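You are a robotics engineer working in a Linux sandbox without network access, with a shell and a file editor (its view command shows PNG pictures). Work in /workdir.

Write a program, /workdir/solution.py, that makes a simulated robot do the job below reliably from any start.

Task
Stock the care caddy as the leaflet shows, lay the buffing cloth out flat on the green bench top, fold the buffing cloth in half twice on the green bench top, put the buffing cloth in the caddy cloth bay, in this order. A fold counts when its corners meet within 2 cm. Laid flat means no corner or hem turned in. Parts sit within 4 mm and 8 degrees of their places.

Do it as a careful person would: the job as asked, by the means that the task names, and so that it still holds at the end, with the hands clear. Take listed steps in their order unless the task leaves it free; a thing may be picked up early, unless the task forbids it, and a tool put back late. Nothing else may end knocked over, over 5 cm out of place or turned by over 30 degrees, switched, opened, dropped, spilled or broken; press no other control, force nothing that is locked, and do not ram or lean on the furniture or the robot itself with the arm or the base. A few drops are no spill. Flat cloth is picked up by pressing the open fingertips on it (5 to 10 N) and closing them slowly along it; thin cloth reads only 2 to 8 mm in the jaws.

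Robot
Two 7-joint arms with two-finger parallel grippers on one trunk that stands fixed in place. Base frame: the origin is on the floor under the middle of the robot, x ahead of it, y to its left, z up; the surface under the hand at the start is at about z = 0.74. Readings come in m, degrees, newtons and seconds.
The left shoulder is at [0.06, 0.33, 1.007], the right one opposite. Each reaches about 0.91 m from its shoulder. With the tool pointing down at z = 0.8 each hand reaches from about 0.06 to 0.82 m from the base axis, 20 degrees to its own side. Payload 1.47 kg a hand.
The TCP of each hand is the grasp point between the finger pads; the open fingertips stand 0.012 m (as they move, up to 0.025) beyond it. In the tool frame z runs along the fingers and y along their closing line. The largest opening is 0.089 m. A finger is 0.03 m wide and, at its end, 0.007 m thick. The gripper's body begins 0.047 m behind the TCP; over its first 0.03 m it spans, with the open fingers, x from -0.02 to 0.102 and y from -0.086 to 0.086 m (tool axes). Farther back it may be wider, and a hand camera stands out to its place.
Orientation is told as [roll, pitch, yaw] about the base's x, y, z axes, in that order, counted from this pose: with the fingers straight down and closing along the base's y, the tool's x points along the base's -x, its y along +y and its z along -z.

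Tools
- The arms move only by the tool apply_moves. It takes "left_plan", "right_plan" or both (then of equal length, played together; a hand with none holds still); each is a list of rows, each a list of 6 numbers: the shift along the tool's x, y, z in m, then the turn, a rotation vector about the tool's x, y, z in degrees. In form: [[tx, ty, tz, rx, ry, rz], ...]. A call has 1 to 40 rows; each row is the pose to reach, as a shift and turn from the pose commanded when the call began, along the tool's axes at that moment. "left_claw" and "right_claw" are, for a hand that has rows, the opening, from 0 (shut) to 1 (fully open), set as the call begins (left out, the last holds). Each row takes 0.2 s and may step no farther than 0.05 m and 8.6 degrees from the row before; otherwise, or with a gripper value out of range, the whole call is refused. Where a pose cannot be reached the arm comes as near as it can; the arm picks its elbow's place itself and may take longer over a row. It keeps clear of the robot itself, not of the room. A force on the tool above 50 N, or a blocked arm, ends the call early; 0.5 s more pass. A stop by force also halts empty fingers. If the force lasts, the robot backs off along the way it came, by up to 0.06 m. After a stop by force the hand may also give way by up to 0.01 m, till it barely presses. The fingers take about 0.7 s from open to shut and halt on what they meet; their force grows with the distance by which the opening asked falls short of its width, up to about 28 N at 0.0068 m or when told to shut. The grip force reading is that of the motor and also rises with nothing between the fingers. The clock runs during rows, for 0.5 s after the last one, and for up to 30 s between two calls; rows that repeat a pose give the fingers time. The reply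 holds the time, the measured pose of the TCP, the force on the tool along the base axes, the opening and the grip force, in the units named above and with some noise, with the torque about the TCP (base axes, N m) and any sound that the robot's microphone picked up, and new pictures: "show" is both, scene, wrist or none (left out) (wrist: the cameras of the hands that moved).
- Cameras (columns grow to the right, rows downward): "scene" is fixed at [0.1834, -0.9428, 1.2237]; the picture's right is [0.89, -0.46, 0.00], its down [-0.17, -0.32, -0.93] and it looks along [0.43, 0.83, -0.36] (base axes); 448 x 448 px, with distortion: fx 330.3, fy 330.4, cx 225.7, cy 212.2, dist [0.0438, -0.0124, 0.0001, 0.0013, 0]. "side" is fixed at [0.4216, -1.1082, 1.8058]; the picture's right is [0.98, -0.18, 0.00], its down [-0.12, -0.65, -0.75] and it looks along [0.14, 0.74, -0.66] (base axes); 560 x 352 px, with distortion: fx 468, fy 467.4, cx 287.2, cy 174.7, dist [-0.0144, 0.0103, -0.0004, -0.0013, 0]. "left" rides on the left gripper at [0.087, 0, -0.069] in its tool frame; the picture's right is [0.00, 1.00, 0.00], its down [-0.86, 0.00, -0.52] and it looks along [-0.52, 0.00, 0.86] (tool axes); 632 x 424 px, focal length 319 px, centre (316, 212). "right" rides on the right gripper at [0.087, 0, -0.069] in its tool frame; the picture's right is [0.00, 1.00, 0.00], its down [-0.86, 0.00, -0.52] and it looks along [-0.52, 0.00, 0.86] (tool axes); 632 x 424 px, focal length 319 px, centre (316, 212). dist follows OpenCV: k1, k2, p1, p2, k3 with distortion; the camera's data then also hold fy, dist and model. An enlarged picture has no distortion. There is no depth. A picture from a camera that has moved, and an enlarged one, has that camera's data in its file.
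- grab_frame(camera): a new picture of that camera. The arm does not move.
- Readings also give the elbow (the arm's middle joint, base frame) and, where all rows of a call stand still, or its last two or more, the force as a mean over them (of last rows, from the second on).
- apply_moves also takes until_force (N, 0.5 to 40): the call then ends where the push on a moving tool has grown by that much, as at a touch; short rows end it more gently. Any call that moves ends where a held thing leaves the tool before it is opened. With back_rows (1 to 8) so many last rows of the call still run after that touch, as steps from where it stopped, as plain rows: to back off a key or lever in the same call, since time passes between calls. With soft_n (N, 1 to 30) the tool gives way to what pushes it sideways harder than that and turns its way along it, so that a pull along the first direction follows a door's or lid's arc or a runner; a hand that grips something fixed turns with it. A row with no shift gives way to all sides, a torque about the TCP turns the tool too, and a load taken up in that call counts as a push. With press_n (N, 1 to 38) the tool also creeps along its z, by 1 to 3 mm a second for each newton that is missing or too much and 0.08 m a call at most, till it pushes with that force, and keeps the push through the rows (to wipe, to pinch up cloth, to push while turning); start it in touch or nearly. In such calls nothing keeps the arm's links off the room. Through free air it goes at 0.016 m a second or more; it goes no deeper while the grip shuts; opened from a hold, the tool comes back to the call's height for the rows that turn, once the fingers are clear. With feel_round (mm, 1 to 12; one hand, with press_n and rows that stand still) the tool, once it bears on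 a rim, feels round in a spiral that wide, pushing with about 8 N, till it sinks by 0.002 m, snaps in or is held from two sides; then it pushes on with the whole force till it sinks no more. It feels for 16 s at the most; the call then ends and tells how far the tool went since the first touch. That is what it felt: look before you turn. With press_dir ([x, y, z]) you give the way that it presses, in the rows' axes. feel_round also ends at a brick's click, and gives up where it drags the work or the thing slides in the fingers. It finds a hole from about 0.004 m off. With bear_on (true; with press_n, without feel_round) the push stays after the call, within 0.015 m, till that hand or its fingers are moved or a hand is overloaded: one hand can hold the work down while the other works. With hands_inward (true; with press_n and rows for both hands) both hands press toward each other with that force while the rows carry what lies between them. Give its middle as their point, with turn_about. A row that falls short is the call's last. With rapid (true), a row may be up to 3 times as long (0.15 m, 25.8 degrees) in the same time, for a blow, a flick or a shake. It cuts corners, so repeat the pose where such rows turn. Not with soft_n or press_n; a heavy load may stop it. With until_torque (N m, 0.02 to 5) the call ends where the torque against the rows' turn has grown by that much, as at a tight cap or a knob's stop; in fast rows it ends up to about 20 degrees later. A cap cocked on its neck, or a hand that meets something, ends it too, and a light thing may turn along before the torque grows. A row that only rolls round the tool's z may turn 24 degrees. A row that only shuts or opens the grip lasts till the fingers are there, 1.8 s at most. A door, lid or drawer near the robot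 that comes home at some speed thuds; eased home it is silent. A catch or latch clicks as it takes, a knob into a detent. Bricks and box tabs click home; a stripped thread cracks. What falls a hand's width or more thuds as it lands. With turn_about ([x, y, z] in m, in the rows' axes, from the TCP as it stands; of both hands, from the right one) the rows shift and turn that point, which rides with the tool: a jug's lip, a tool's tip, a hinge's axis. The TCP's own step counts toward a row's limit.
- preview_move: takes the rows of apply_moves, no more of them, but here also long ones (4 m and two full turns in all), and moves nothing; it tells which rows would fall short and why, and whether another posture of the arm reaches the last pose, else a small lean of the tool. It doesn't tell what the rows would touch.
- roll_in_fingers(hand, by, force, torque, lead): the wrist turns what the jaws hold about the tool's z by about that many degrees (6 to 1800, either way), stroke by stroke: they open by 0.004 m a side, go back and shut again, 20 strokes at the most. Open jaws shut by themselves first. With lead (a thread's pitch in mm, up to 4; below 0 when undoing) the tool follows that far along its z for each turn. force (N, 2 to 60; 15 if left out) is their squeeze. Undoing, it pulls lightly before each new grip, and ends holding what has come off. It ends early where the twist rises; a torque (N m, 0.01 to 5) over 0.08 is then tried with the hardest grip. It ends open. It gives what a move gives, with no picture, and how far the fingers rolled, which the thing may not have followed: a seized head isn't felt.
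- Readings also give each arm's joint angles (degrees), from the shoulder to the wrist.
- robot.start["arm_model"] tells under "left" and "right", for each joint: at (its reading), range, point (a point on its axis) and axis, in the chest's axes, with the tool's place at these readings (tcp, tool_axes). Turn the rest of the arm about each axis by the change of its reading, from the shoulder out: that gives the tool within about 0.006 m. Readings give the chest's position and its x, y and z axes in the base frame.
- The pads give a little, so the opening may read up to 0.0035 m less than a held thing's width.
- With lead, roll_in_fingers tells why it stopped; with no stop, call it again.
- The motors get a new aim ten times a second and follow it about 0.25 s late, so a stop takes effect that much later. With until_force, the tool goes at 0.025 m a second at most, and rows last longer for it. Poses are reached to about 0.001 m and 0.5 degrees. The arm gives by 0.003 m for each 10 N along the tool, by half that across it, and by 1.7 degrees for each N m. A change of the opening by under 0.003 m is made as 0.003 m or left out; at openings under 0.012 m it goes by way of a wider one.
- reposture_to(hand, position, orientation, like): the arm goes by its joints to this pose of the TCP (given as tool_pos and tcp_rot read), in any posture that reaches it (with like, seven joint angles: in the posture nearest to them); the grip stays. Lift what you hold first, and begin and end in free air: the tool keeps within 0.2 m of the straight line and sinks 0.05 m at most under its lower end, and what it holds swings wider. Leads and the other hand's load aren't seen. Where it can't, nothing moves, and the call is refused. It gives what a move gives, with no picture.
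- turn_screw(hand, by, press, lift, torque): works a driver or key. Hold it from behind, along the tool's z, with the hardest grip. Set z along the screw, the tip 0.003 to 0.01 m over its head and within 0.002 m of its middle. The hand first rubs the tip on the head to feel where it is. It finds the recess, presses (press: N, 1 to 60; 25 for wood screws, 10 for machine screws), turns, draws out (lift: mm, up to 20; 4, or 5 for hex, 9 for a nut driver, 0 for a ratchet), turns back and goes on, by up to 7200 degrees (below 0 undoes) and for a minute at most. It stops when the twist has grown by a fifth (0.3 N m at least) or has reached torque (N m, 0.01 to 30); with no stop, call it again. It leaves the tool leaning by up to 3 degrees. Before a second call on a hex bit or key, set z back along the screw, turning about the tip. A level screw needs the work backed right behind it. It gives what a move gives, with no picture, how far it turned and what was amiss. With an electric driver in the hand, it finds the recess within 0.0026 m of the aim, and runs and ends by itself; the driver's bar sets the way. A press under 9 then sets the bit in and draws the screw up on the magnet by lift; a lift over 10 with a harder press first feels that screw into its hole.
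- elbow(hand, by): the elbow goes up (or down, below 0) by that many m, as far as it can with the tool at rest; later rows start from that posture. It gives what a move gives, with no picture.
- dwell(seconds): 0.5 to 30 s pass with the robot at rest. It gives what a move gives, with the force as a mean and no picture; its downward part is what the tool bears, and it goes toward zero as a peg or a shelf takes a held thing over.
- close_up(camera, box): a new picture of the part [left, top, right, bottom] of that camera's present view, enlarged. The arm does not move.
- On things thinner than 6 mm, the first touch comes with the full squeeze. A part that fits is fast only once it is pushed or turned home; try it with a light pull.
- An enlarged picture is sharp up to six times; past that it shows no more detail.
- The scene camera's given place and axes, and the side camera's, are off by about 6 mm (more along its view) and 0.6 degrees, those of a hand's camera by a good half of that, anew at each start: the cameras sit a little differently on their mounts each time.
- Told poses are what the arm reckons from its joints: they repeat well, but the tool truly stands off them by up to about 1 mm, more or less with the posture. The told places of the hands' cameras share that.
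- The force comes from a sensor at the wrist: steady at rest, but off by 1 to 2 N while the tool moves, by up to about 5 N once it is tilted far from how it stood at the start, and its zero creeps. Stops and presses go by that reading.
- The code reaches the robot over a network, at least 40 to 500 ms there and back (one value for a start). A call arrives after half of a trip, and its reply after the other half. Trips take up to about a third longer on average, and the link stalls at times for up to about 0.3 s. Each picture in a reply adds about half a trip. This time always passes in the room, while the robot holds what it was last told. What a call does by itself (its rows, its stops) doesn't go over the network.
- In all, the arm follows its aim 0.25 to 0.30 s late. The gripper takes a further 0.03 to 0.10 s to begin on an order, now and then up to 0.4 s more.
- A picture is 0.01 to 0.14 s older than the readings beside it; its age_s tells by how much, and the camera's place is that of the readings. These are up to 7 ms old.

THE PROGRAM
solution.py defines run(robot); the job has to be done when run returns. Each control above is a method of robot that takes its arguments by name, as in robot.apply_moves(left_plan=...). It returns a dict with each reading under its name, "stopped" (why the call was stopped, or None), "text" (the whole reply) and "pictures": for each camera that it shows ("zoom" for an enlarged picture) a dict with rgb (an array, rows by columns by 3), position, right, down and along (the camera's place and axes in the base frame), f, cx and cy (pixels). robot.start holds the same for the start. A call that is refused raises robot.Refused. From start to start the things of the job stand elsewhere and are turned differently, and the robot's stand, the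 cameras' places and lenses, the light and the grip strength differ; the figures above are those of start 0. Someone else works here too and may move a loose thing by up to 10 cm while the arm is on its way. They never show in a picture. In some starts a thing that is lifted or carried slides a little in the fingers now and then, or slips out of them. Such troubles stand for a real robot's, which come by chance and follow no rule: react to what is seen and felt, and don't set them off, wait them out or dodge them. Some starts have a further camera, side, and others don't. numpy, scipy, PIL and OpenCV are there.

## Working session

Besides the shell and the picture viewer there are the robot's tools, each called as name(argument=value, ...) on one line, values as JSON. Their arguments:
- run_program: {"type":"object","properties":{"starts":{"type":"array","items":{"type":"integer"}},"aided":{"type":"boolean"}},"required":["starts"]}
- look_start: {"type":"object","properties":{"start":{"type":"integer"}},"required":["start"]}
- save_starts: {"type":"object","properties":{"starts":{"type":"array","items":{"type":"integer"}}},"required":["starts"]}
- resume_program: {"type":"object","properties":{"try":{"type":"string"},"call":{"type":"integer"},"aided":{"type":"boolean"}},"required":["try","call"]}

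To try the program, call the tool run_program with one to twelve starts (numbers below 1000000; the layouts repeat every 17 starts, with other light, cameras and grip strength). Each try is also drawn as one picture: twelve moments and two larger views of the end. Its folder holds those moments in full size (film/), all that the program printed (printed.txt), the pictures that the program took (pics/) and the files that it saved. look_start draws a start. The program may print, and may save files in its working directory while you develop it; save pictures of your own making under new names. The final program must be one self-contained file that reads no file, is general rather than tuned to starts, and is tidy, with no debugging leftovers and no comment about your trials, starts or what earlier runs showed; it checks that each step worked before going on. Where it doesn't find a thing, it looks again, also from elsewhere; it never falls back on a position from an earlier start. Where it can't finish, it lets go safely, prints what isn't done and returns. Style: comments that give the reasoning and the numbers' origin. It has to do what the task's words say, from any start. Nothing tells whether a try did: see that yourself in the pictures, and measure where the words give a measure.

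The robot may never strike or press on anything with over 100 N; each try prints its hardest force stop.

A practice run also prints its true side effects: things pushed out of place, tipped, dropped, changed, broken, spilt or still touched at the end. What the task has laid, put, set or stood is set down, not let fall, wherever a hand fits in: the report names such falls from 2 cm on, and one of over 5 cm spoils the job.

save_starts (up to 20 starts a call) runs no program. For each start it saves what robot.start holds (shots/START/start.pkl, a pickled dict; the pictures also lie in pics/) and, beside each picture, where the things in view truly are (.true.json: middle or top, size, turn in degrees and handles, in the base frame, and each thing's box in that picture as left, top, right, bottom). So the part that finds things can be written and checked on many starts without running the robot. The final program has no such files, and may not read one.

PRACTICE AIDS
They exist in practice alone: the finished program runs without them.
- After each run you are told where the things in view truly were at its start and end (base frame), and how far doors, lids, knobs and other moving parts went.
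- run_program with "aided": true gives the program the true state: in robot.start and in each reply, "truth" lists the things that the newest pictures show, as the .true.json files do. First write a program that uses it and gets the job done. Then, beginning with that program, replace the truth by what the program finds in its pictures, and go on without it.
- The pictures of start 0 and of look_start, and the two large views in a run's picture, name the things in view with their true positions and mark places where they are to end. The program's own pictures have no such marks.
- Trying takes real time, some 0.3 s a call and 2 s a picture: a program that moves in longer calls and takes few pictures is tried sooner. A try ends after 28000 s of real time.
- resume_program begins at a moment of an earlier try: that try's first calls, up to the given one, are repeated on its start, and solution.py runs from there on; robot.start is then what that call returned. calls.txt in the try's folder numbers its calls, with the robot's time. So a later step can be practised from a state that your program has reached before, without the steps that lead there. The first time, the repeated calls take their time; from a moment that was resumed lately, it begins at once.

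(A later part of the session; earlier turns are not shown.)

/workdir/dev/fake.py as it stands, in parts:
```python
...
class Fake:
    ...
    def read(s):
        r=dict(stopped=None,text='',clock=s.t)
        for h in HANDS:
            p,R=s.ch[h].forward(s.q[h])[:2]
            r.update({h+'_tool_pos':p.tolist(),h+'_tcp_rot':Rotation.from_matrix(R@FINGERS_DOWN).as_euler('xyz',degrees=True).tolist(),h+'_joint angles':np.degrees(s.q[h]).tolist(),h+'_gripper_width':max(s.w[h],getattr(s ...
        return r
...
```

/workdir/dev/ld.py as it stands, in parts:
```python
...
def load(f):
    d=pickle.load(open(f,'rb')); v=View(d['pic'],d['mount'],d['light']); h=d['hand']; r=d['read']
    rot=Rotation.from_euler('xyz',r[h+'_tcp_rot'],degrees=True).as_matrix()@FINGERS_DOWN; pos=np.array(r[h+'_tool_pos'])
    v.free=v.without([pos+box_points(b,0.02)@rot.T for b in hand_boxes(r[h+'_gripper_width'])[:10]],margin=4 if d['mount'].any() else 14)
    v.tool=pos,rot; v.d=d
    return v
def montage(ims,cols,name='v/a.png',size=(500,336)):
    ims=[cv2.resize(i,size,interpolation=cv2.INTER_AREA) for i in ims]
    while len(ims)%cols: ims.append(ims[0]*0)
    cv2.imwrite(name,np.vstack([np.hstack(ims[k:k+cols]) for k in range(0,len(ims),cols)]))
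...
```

```bash
cd /workdir; cat dev/story.py; sed -n '/CLOTH/,$p' runs/101_start71/log.txt | cut -c1-200 | head -70
```

```text
# story.py RUN_startS [from [to]]: top views and side snapshots in order
exec(open('/workdir/dev/ld.py').read())
import os
ims=[]; N=int(os.environ.get('N',330))
for spec in sys.argv[1:]:
    run,*r=spec.split(':'); lo=int(r[0]) if r and r[0] else 0; hi=int(r[1]) if len(r)>1 else 9999
    run=run.replace('/','_start')
    fs=sorted(glob.glob(f'runs/{run}/p*r.pkl')+([] if os.environ.get('TOP') else glob.glob(f'runs/{run}/x*.pkl')),key=lambda f:int(os.path.basename(f)[1:4]))
    for f in fs:
        b=os.path.basename(f); n=int(b[1:4])
        if not lo<=n<=hi: continue
        if b[0]=='x':
            im=pickle.load(open(f,'rb'))['pic']['rgb'][:,:,::-1]; h,w=im.shape[:2]; im=np.ascontiguousarray(im[:,max(w-h,0)//2:max(w-h,0)//2+h])
        else:
            d=pickle.load(open(f,'rb'))
            if d['who'] not in ('look','enlarged') or d['pic']['f']<345: continue
            v=load(f); o=outline_of(v)
            if o is None: continue
            im=draw_outline(v,o,d['truth'].get('buffing cloth',{}).get('own_corners'),size=N,span=max(0.25,np.ptp(o.points,axis=0).max()+0.07))
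        im=cv2.resize(im,(N,N),interpolation=cv2.INTER_AREA); cv2.putText(im,run.split('start')[1]+' '+b[1:-4],(4,16),0,0.5,(255,255,255),2); ims.append(im)
montage(ims,min(1980//N,len(ims)),size=(N,N)); print(len(ims))
CLOTH 106
#109 t=184 LOOK folds=None open=0.23 whole=True bay=0 neat=0 sides [198, 155, 180, 86] stray 30 mid [570, 201] truth [[511, 191, 741], [570, 113, 741], [512, 174, 767], [630, 291, 741]] 0.23 0.814 apa
#112 t=192 trail [630, 292, 742] [0, 4]
#118 t=204 shut l[621, 253, 742] yaw167 ln0 sw-42 F[0.6, 0.5, 2.0] w3.1
#122 t=215 trailed l[463, 333, 755] yaw170 ln0 sw-48 F[0.1, -0.1, -0.5] w3.1
#126 t=220 LOOK folds=None open=0.30 whole=False bay=0 neat=0 sides [92, 175, 166, 259] stray 19 mid [442, 207] truth [[370, 217, 741], [449, 79, 742], [499, 147, 755], [466, 348, 741]] 0.31 0.792 apa
#126 t=220 drawn l[464, 332, 755] yaw170 ln0 sw-48 F[0.4, 0.0, -0.2] w3.1 [84, 253, 253] [24, 256, 249] [84, 211, 199]
#126 t=220 join [447, 80, 742] [84]
#134 t=240 shut r[474, 113, 744] yaw131 ln0 sw-2 F[0.2, 0.6, 2.5] w5.6
#140 t=248 LOOK folds=None open=0.27 whole=False bay=0 neat=0 sides [95, 174, 152, 214] stray 17 mid [444, 206] truth [[370, 220, 741], [462, 92, 742], [499, 160, 746], [466, 349, 741]] 0.31 0.788 apa
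#140 t=248 drawn l[463, 332, 753] yaw170 ln0 sw-27 F[0.2, -0.1, -0.6] w3.1 [4, 249, 238] [0, 239, 238] [164, 208, 199]
#140 t=248 join [508, 87, 742] [4]
#147 t=262 shut r[497, 124, 744] yaw190 ln0 sw-1 F[0.4, 0.4, 2.4] w5.3
#153 t=272 LOOK folds=None open=0.28 whole=False bay=0 neat=0 sides [96, 179, 155, 223] stray 17 mid [445, 204] truth [[367, 224, 742], [452, 92, 742], [501, 163, 745], [466, 350, 741]] 0.31 0.788 apa
#153 t=272 drawn l[464, 332, 751] yaw170 ln0 sw-27 F[0.1, -0.1, -0.7] w3.1 [669, 247, 236] [8, 240, 239] [55, 208, 199]
#153 t=272 join [508, 89, 742] [669]
#159 t=289 shut r[485, 123, 744] yaw145 ln0 sw-2 F[0.0, 0.2, 2.4] w3.9
#161 t=296 stretched l[313, 284, 1020] yaw159 ln10 sw-51 F[-0.1, -2.0, -0.3] w3.1 r[324, 31, 1017] yaw135 ln0 sw1 F[-0.2, 1.3, -0.1] w3.9
#163 t=301 laid l[533, 276, 757] yaw160 ln0 sw-30 F[0.1, -0.9, -0.4] w3.1
#170 t=310 LOOK folds=None open=0.31 whole=False bay=0 neat=0 sides [272, 165, 282, 56] stray 30 mid [492, 169] truth [[394, 117, 750], [512, -7, 742], [415, 146, 741], [552, 318, 741]] 0.34 0.787 apa
#170 t=310 drawn r[533, 30, 757] yaw135 ln0 sw0 F[-0.2, -0.2, 0.0] w3.9 [896, 171, 147] [28, 291, -12] [0, 248, -42]
#171 t=317 laid r[533, 30, 757] yaw135 ln0 sw0 F[0.1, -0.3, -0.2] w3.9
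#178 t=327 LOOK folds=None open=0.42 whole=True bay=0 neat=0 sides [35, 257, 239, 374] stray 28 mid [524, 139] truth [[412, 87, 750], [569, -14, 742], [417, 146, 741], [551, 318, 741]] 0.42 0.772 apar
#178 t=327 chose [551, 319, 742] [408, 88, 742] [0, 780] [0, 1, 250]
#185 t=343 shut r[447, 86, 743] yaw240 ln0 sw-1 F[0.3, 0.6, 2.5] w3.6 l[549, 277, 743] yaw238 ln0 sw-34 F[-0.1, -0.2, 2.0] w8.4
#187 t=349 stretched l[323, 263, 1019] yaw270 ln10 sw-56 F[-0.4, -1.3, -0.6] w2.8 r[324, 30, 1016] yaw270 ln0 sw1 F[0.2, 0.7, -0.4] w3.1
#189 t=354 laid l[574, 257, 757] yaw270 ln0 sw-41 F[-0.4, -0.1, -0.1] w2.8
#196 t=364 LOOK folds=None open=0.26 whole=False bay=0 neat=0 sides [269, 175, 210, 16] stray 44 mid [546, 147] truth [[560, 14, 748], [419, 115, 752], [539, 68, 744], [612, 293, 741]] 0.31 0.777 apar
#196 t=364 drawn r[573, 30, 757] yaw270 ln0 sw-2 F[0.1, -0.1, 0.1] w3.1 [708, 198, 162] [405, 184, 164] [0, 169, 114] [42, 266, -31]
#196 t=364 join [409, 114, 742] [405]
#208 t=408 shut l[462, 124, 745] yaw309 ln10 sw-66 F[-0.6, -0.4, 2.4] w5.3
#214 t=418 LOOK folds=None open=0.25 whole=False bay=0 neat=0 sides [234, 161, 205, 46] stray 54 mid [544, 153] truth [[559, 12, 746], [422, 145, 741], [533, 63, 744], [612, 291, 741]] 0.31 0.775 apar
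#214 t=418 drawn r[573, 30, 752] yaw270 ln0 sw-47 F[-0.3, 0.2, 0.1] w3.1 [0, 201, 164] [0, 212, 162] [3, 264, -31] [1, 258, -60]
#214 t=418 join [410, 147, 742] [0]
#220 t=437 shut l[469, 129, 746] yaw325 ln10 sw-67 F[0.5, -1.0, 2.3] w4.8
#226 t=447 LOOK folds=None open=0.25 whole=False bay=0 neat=0 sides [232, 160, 198, 53] stray 52 mid [541, 154] truth [[560, 11, 743], [413, 148, 742], [532, 61, 744], [608, 292, 741]] 0.3 0.774 apart
#226 t=447 drawn r[573, 30, 752] yaw270 ln0 sw-47 F[0.0, 0.1, 0.4] w3.1 [0, 207, 168] [2, 215, 164] [4, 264, -28] [1, 258, -57]
#226 t=447 join [405, 151, 742] [0]
#232 t=468 shut l[463, 139, 746] yaw280 ln10 sw-53 F[-0.2, -0.3, 2.7] w4.5
#242 t=484 stretched l[336, 188, 1023] yaw224 ln20 sw-39 F[0.8, -2.9, -1.0] w3.9 r[342, 31, 1018] yaw217 ln1 sw0 F[-0.8, 2.7, -0.1] w3.6
#245 t=490 laid l[537, 188, 760] yaw224 ln10 sw-31 F[0.7, -4.0, -0.3] w3.9 r[543, 30, 755] yaw216 ln0 sw2 F[-1.2, 3.9, 0.5] w3.6
#255 t=505 LOOK folds=None open=0.22 whole=True bay=0 neat=0 sides [173, 116, 94, 189] stray 22 mid [596, 118] truth [[579, 42, 749], [575, 224, 753], [592, 88, 762], [494, 128, 755]] 0.22 0.78 apart 
#258 t=513 trail [591, 17, 742] [0, 420]
#264 t=529 shut l[606, 54, 746] yaw157 ln0 sw-55 F[-0.7, -0.4, 2.1] w5.6
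#265 t=535 trailed l[462, 332, 753] yaw170 ln0 sw-34 F[-0.7, -0.8, 0.3] w3.1
#270 t=542 LOOK folds=None open=0.17 whole=False bay=0 neat=0 sides [174, 115, 101, 200] stray 34 mid [480, 248] truth [[442, 335, 749], [485, 134, 751], [436, 337, 749], [486, 188, 750]] 0.19 0.782 a
#270 t=542 drawn l[462, 332, 754] yaw170 ln0 sw-34 F[-0.6, -0.8, 0.2] w3.1 [0, 197, 192] [0, 192, 191]
#280 t=575 LOOK folds=None open=0.21 whole=True bay=0 neat=0 sides [74, 251, 116, 172] stray 26 mid [478, 258] truth [[436, 313, 756], [484, 130, 752], [438, 355, 765], [487, 184, 749]] 0.2 0.786 apar
#282 t=583 trail [495, 375, 742] [0, 109]
#287 t=596 shut l[484, 338, 746] yaw344 ln0 sw-80 F[-0.5, -1.4, 2.4] w4.5
#288 t=604 trailed l[463, 333, 755] yaw170 ln0 sw-51 F[-0.5, -1.0, 0.0] w3.9
#292 t=610 LOOK folds=None open=0.16 whole=False bay=0 neat=0 sides [441, 134, 259, 225] stray 261 mid [427, 253] truth [[494, 348, 752], [405, 237, 741], [501, 339, 778], [437, 153, 741]] 0.19 0.787 
rt 1619 624.2 []
```

```bash
cd /workdir; sed -i 's#runs/{run}/p\*r.pkl#runs/{run}/p*[rl].pkl#' dev/story.py; cat dev/ld.py | head -60; N=245 TOP=1 python3 dev/story.py 101/71 101/83 101/68::330
```

```text
import sys,pickle,glob,json,time
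exec(''.join(open(f'/workdir/dev/{n}.py').read() for n in ('a_motion','b_view','c_find')))
np.set_printoptions(precision=2,suppress=True,linewidth=170)
class FakeRobot: pass
def shot(s):
    d=pickle.load(open(f'/workdir/shots/{s}/start.pkl','rb')); T={}
    for f in glob.glob(f'/workdir/shots/{s}/pics/*.true.json'):
        for t in json.load(open(f))['things']: T[t['name']]=t
    r=FakeRobot(); r.start=d; g=Rig(r)
    return g,[hand_view(g,h,d) for h in HANDS],T
def load(f):
    d=pickle.load(open(f,'rb')); v=View(d['pic'],d['mount'],d['light']); h=d['hand']; r=d['read']
    rot=Rotation.from_euler('xyz',r[h+'_tcp_rot'],degrees=True).as_matrix()@FINGERS_DOWN; pos=np.array(r[h+'_tool_pos'])
    v.free=v.without([pos+box_points(b,0.02)@rot.T for b in hand_boxes(r[h+'_gripper_width'])[:10]],margin=4 if d['mount'].any() else 14)
    v.tool=pos,rot; v.d=d
    return v
def montage(ims,cols,name='v/a.png',size=(500,336)):
    ims=[cv2.resize(i,size,interpolation=cv2.INTER_AREA) for i in ims]
    while len(ims)%cols: ims.append(ims[0]*0)
    cv2.imwrite(name,np.vstack([np.hstack(ims[k:k+cols]) for k in range(0,len(ims),cols)]))
exec(open('/workdir/dev/f_cloth.py').read())
def outline_of(v,z=BENCH+0.002):
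    m=v.free.copy(); T=v.d['truth'].get('care caddy')
    cube=np.indices((2,2,2)).reshape(3,-1).T*2-1
    wood=v.without([np.array(T['centre'])+cube*[0.1,0.166,0.017]],base=np.ones_like(m))==0 if T else m<-1
    p=Outline.paint(v,m,wood); return None if p is None else Outline(v,p,m,z)
def draw_outline(v,o,truth=None,size=500,span=0.42,c=None,marks=()):
    c=o.middle if c is None else c; k=size/span
    G=np.stack(np.meshgrid(c[0]+(size/2-np.arange(size))/k,c[1]+(size/2-np.arange(size))/k,indexing='ij'),-1); G=np.dstack([G,np.full((size,size),c[2])])
    im=np.ascontiguousarray(v.sample(v.rgb,v.project(G))[:,:,::-1]); P=lambda p:(int(round(size/2-(p[1]-c[1])*k)),int(round(size/2-(p[0]-c[0])*k)))
    if o is not None:
        for p in o.points[::4]: cv2.circle(im,P(p),0,(255,255,255),-1)
        for t in o.tips():
            cv2.line(im,P(t.point),P(t.point-0.012*t.inward),(0,0,255),1); cv2.putText(im,'%.2f'%t.merit if t.merit>0.02 else '',P(t.point-0.022*t.inward+(0,0.012,0)),0,0.42,(0,255,255),1)
    for i,p in enumerate(truth if truth is not None else []):
        q=v.onto(v.project(np.array(p)),c[2]); cv2.circle(im,P(q),5,(255,0,0),1); cv2.putText(im,str(i),(P(q)[0]+5,P(q)[1]+14),0,0.45,(255,0,0),1)
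    for p in marks: cv2.drawMarker(im,P(p),(255,0,255),cv2.MARKER_CROSS,10,2)
    return im
47
```

View /workdir/v/a.png

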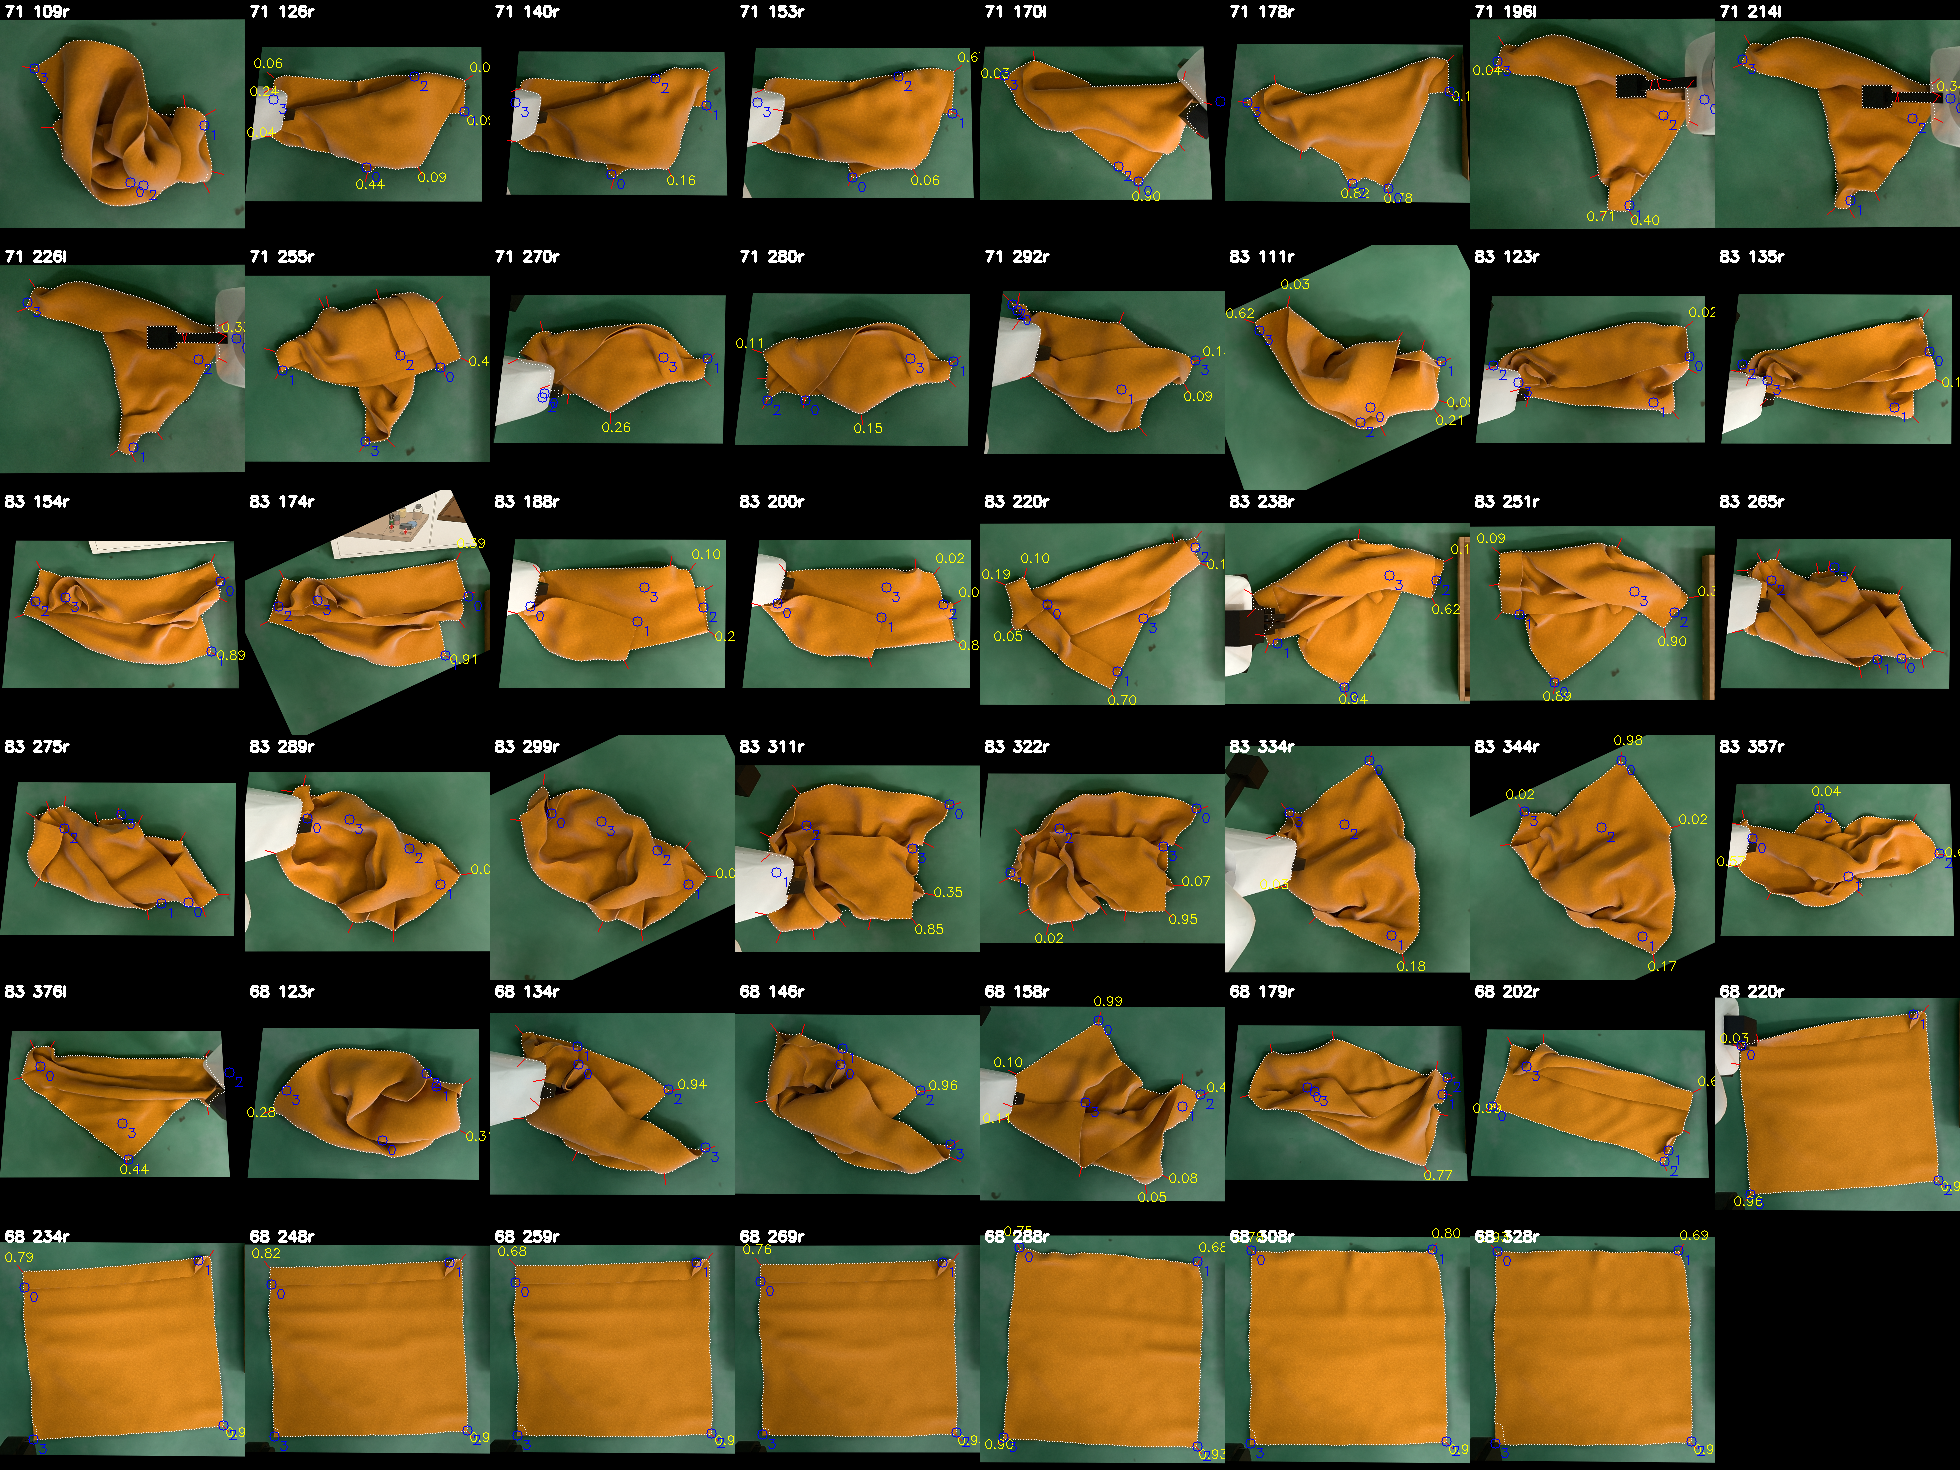

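```bash
cd /workdir; grep -l rapid dev/*.py; for s in 69 70 75 76 78 79 82; do grep -hE "folds=[012]| scoop | raised |var (taken2|along)" runs/101_start$s/log.txt | sed -E 's/whole=.*neat=/n/; s/mid.*truth//; s/ yaw/ y/g; s/ sw-?[0-9]+//g' | cut -c1-190 | sed "s/^/$s /" | grep -vE "var"; done | cut -c1-200
```

```text
dev/x15.py
69 #453 t=825 scoop l[468, 290, 741] y268 ln2 F[-1.2, 0.6, 5.3] w2.4 r[447, 34, 742] y269 ln2 F[-1.1, -0.4, 6.4] w2.4
69 #465 t=845 LOOK folds=1 open=0.49 n1 sides [300, 153, 289, 135] stray 6  [[712, 9, 744], [697, 22, 747], [726, 294, 760], [740, 295, 742]] 0.49 0.764 apart 23
70 #391 t=668 scoop l[403, 290, 742] y270 ln2 F[-1.2, -0.3, 4.5] w2.1 r[409, 34, 742] y270 ln2 F[-1.5, 0.5, 5.4] w2.1
70 #402 t=687 LOOK folds=1 open=0.54 n1 sides [300, 160, 290, 157] stray 4  [[657, 306, 749], [658, 17, 745], [682, 14, 741], [687, 303, 741]] 0.53 0.753 apart 31
70 #422 t=719 LOOK folds=1 open=0.54 n0 sides [300, 161, 290, 157] stray 4  [[661, 306, 746], [656, 17, 745], [681, 13, 741], [691, 302, 741]] 0.55 0.752 apart 31
70 #437 t=740 LOOK folds=1 open=0.54 n1 sides [300, 160, 287, 161] stray 5  [[659, 305, 746], [653, 18, 744], [678, 14, 741], [690, 301, 741]] 0.55 0.75 apart 32
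70 #551 t=942 scoop l[437, 296, 741] y268 ln1 F[-1.1, -0.1, 3.8] w0.0 r[429, 35, 741] y270 ln2 F[-1.2, 0.5, 5.2] w0.0
70 #561 t=955 LOOK folds=0 open=1.00 n1 sides [296, 293, 295, 296] stray 5  [[689, 307, 749], [686, 18, 741], [388, 19, 743], [395, 310, 743]] 1.0 0.754 apart 
70 #571 t=972 scoop l[423, 296, 741] y269 ln2 F[-1.1, -0.1, 3.6] w1.5 r[418, 36, 741] y269 ln1 F[-1.7, 0.2, 6.4] w2.4
70 #582 t=991 LOOK folds=1 open=0.51 n1 sides [149, 301, 147, 288] stray 3  [[688, 306, 749], [695, 18, 741], [686, 17, 750], [675, 301, 748]] 0.5 0.755 apart 14
70 #595 t=1014 scoop l[619, 37, 742] y181 ln7 F[-0.8, -1.3, 7.0] w7.2
70 #598 t=1024 scoop l[618, 38, 742] y201 ln6 F[-0.6, -0.1, 6.9] w3.3
70 #600 t=1025 raised l[617, 68, 782] y201 ln6 F[-0.2, -0.1, 0.6] w2.1 [667]
70 #613 t=1044 LOOK folds=1 open=0.50 n1 sides [150, 300, 146, 287] stray 5  [[687, 310, 749], [692, 22, 741], [673, 20, 760], [674, 305, 748]] 0.5 0.76 apart 27
70 #625 t=1065 scoop l[635, 45, 742] y181 ln7 F[-0.7, -0.8, 7.0] w2.7
70 #627 t=1066 raised l[633, 76, 782] y181 ln7 F[-0.1, 0.0, 0.5] w2.7 [659]
70 #640 t=1085 LOOK folds=1 open=0.50 n1 sides [151, 299, 146, 285] stray 5  [[686, 310, 749], [695, 25, 743], [676, 19, 752], [673, 305, 748]] 0.5 0.757 apart 22
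75 #230 t=402 scoop l[347, 391, 742] y269 ln2 F[-0.3, 0.7, 3.7] w1.9 r[358, 132, 741] y270 ln2 F[-0.8, -0.1, 4.7] w2.3
75 #241 t=421 LOOK folds=1 open=0.51 n1 sides [150, 298, 148, 290] stray 5  [[628, 118, 743], [643, 115, 741], [611, 403, 745], [603, 397, 745]] 0.51 0.761 apart 15
75 #254 t=444 scoop l[582, 132, 742] y186 ln7 F[-0.9, -0.7, 8.3] w1.9
75 #265 t=461 LOOK folds=1 open=0.51 n1 sides [150, 299, 149, 294] stray 5  [[624, 119, 743], [642, 108, 741], [609, 400, 745], [601, 394, 745]] 0.51 0.756 apart 21
75 #276 t=482 scoop l[584, 125, 742] y186 ln7 F[0.0, -1.3, 5.9] w8.0
75 #279 t=487 scoop l[584, 127, 745] y206 ln6 F[1.3, 0.2, 6.9] w1.9
75 #289 t=504 LOOK folds=1 open=0.52 n1 sides [148, 300, 156, 292] stray 10  [[624, 146, 744], [653, 109, 741], [609, 395, 745], [601, 389, 745]] 0.52 0.76 apart 47
75 #303 t=524 LOOK folds=1 open=0.51 n1 sides [150, 300, 150, 292] stray 4  [[634, 126, 743], [658, 109, 741], [608, 396, 745], [602, 387, 745]] 0.51 0.756 apart 29
75 #322 t=556 LOOK folds=1 open=0.51 n1 sides [150, 298, 152, 292] stray 4  [[640, 109, 743], [658, 109, 741], [610, 397, 744], [603, 388, 745]] 0.52 0.755 apart 18
75 #336 t=580 scoop l[595, 120, 742] y189 ln7 F[-0.6, -0.6, 8.0] w1.9
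75 #347 t=597 LOOK folds=1 open=0.52 n1 sides [149, 300, 152, 295] stray 3  [[640, 94, 742], [660, 99, 741], [611, 390, 744], [604, 381, 745]] 0.52 0.755 apart 21
75 #384 t=669 scoop l[345, 381, 742] y275 ln2 F[-0.5, 0.7, 3.8] w1.9 r[364, 128, 741] y273 ln2 F[-1.1, -1.0, 6.3] w1.9
75 #396 t=690 LOOK folds=1 open=0.51 n1 sides [147, 299, 150, 298] stray 7  [[629, 123, 741], [644, 133, 741], [599, 421, 743], [597, 414, 744]] 0.52 0.755 apart 18
75 #408 t=713 scoop l[567, 145, 742] y188 ln7 F[0.3, -1.4, 6.7] w2.7
75 #410 t=715 raised l[561, 176, 783] y188 ln7 F[-0.3, 0.3, 0.1] w2.7 [624]
75 #421 t=731 LOOK folds=1 open=0.50 n1 sides [148, 295, 149, 291] stray 6  [[624, 123, 742], [641, 131, 742], [599, 420, 743], [597, 412, 744]] 0.51 0.759 apart 19
75 #432 t=752 scoop l[572, 145, 742] y189 ln7 F[0.2, -1.4, 6.5] w2.7
75 #434 t=753 raised l[565, 176, 782] y189 ln7 F[0.2, 0.0, 0.0] w2.7 [53]
75 #446 t=774 LOOK folds=2 open=0.27 n0 sides [145, 147, 151, 172] stray 22  [[573, 441, 751], [551, 322, 756], [604, 422, 743], [602, 415, 744]] 0.28 0.772 apart 121
76 #442 t=837 scoop l[399, 341, 742] y268 ln2 F[-0.9, -0.4, 5.3] w7.2 r[395, 80, 741] y270 ln2 F[-0.7, -0.1, 5.0] w2.0
76 #445 t=843 scoop l[399, 341, 742] y288 ln2 F[-0.8, -1.5, 5.8] w2.0
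76 #456 t=865 LOOK folds=1 open=0.49 n1 sides [148, 298, 144, 287] stray 5  [[664, 344, 741], [669, 59, 744], [669, 81, 760], [641, 339, 752]] 0.49 0.76 apart 27
76 #469 t=892 scoop l[616, 79, 743] y183 ln7 F[-0.3, -2.4, 6.6] w2.9
76 #471 t=894 raised l[612, 111, 783] y183 ln7 F[0.1, -0.5, -0.6] w2.3 [0]
76 #483 t=916 LOOK folds=2 open=0.24 n1 sides [147, 145, 153, 136] stray 5  [[662, 356, 741], [619, 311, 775], [658, 350, 743], [639, 354, 752]] 0.25 0.775 apart 71
78 #439 t=868 scoop l[531, 307, 742] y266 ln2 F[-0.9, -0.7, 3.8] w2.3 r[514, 48, 742] y266 ln2 F[-0.1, 1.3, 4.3] w2.3
78 #451 t=889 LOOK folds=1 open=0.50 n1 sides [299, 147, 291, 146] stray 4  [[804, 300, 745], [784, 29, 743], [783, 14, 746], [802, 306, 741]] 0.51 0.757 apart 15
78 #465 t=915 scoop l[739, 42, 747] y175 ln12 F[-1.0, -0.3, 7.9] w3.6
78 #467 t=917 raised l[739, 73, 785] y175 ln12 F[-0.2, -0.1, 0.2] w2.1 [917]
78 #479 t=936 LOOK folds=1 open=0.50 n1 sides [297, 146, 290, 147] stray 6  [[803, 301, 746], [768, 25, 744], [785, 14, 744], [802, 306, 741]] 0.5 0.757 apart 20
79 #353 t=599 scoop l[458, 389, 741] y272 ln2 F[-1.1, 0.1, 4.8] w2.3 r[469, 131, 742] y272 ln2 F[-1.3, 0.1, 4.0] w1.9
79 #365 t=620 LOOK folds=1 open=0.50 n1 sides [149, 300, 145, 295] stray 6  [[734, 119, 741], [728, 406, 741], [721, 413, 742], [738, 133, 750]] 0.52 0.754 apart 17
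79 #378 t=644 scoop l[662, 143, 742] y181 ln7 F[-0.6, -0.4, 8.2] w1.9
79 #388 t=661 LOOK folds=1 open=0.51 n1 sides [148, 298, 145, 300] stray 6  [[733, 113, 741], [724, 407, 741], [717, 413, 743], [738, 125, 750]] 0.51 0.754 apart 16
79 #401 t=685 scoop l[664, 134, 742] y182 ln7 F[-0.9, -0.8, 8.0] w8.4
79 #404 t=690 scoop l[663, 136, 742] y202 ln6 F[-1.2, 1.1, 7.8] w2.3
79 #415 t=706 LOOK folds=1 open=0.51 n1 sides [148, 298, 144, 301] stray 6  [[738, 116, 741], [723, 409, 741], [716, 415, 743], [737, 125, 751]] 0.51 0.751 apart 13
79 #428 t=728 scoop l[683, 140, 742] y184 ln7 F[0.2, -0.9, 7.4] w2.3
79 #439 t=744 LOOK folds=1 open=0.50 n1 sides [151, 292, 139, 301] stray 6  [[739, 109, 741], [727, 403, 741], [720, 409, 743], [734, 122, 750]] 0.5 0.753 apart 17
79 #452 t=768 scoop l[685, 140, 742] y183 ln7 F[0.1, -0.8, 6.3] w2.3
79 #463 t=784 LOOK folds=1 open=0.49 n1 sides [151, 297, 141, 285] stray 7  [[741, 122, 742], [726, 409, 741], [718, 415, 743], [737, 129, 754]] 0.5 0.754 apart 14
82 #334 t=628 scoop l[547, 312, 742] y269 ln2 F[-0.9, -0.3, 4.0] w1.9 r[540, 56, 741] y270 ln2 F[0.0, 1.4, 4.1] w1.9
82 #346 t=650 LOOK folds=1 open=0.53 n1 sides [304, 147, 297, 158] stray 6  [[789, 331, 745], [817, 325, 741], [806, 34, 741], [800, 46, 749]] 0.52 0.755 apart 29
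82 #351 t=674 LOOK folds=1 open=0.53 n1 sides [304, 147, 297, 158] stray 6  [[789, 331, 745], [817, 325, 741], [806, 34, 741], [800, 46, 749]] 0.52 0.755 apart 29
82 #366 t=700 LOOK folds=1 open=0.53 n1 sides [303, 146, 296, 159] stray 6  [[790, 331, 744], [816, 326, 741], [807, 35, 741], [802, 47, 749]] 0.52 0.755 apart 27
82 #377 t=721 scoop l[747, 62, 744] y178 ln12 F[-1.3, -1.3, 6.8] w8.3
82 #380 t=726 scoop l[746, 64, 745] y198 ln12 F[-1.3, 1.1, 7.9] w1.9
82 #397 t=755 LOOK folds=1 open=0.53 n1 sides [158, 304, 146, 300] stray 5  [[787, 328, 745], [814, 324, 742], [815, 30, 741], [799, 41, 746]] 0.52 0.755 apart 27
82 #408 t=775 scoop l[757, 57, 745] y180 ln13 F[1.6, -0.6, 7.0] w2.9
82 #410 t=777 raised l[755, 89, 782] y180 ln12 F[0.3, 0.5, -0.5] w2.6 [765]
82 #422 t=797 LOOK folds=1 open=0.52 n1 sides [160, 301, 145, 291] stray 7  [[786, 325, 744], [814, 321, 741], [817, 33, 741], [801, 41, 746]] 0.52 0.755 apart 28
```

```bash
cd /workdir; cat > /tmp/r.py <<'EOF'
exec(open('/workdir/dev/ld.py').read())
import os
ims=[]
for f in sorted(glob.glob(f'runs/{sys.argv[1]}_*/p*.pkl')):
    d=pickle.load(open(f,'rb'))
    if d['who']!='fold': continue
    im=np.ascontiguousarray(d['pic']['rgb'][:,:,::-1]); cv2.putText(im,f[-12:-4],(4,26),0,1,(255,255,255),2); ims.append(im)
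montage(ims,3,size=(632,424))
EOF
python3 /tmp/r.py 101
```

```text
(no output)
```

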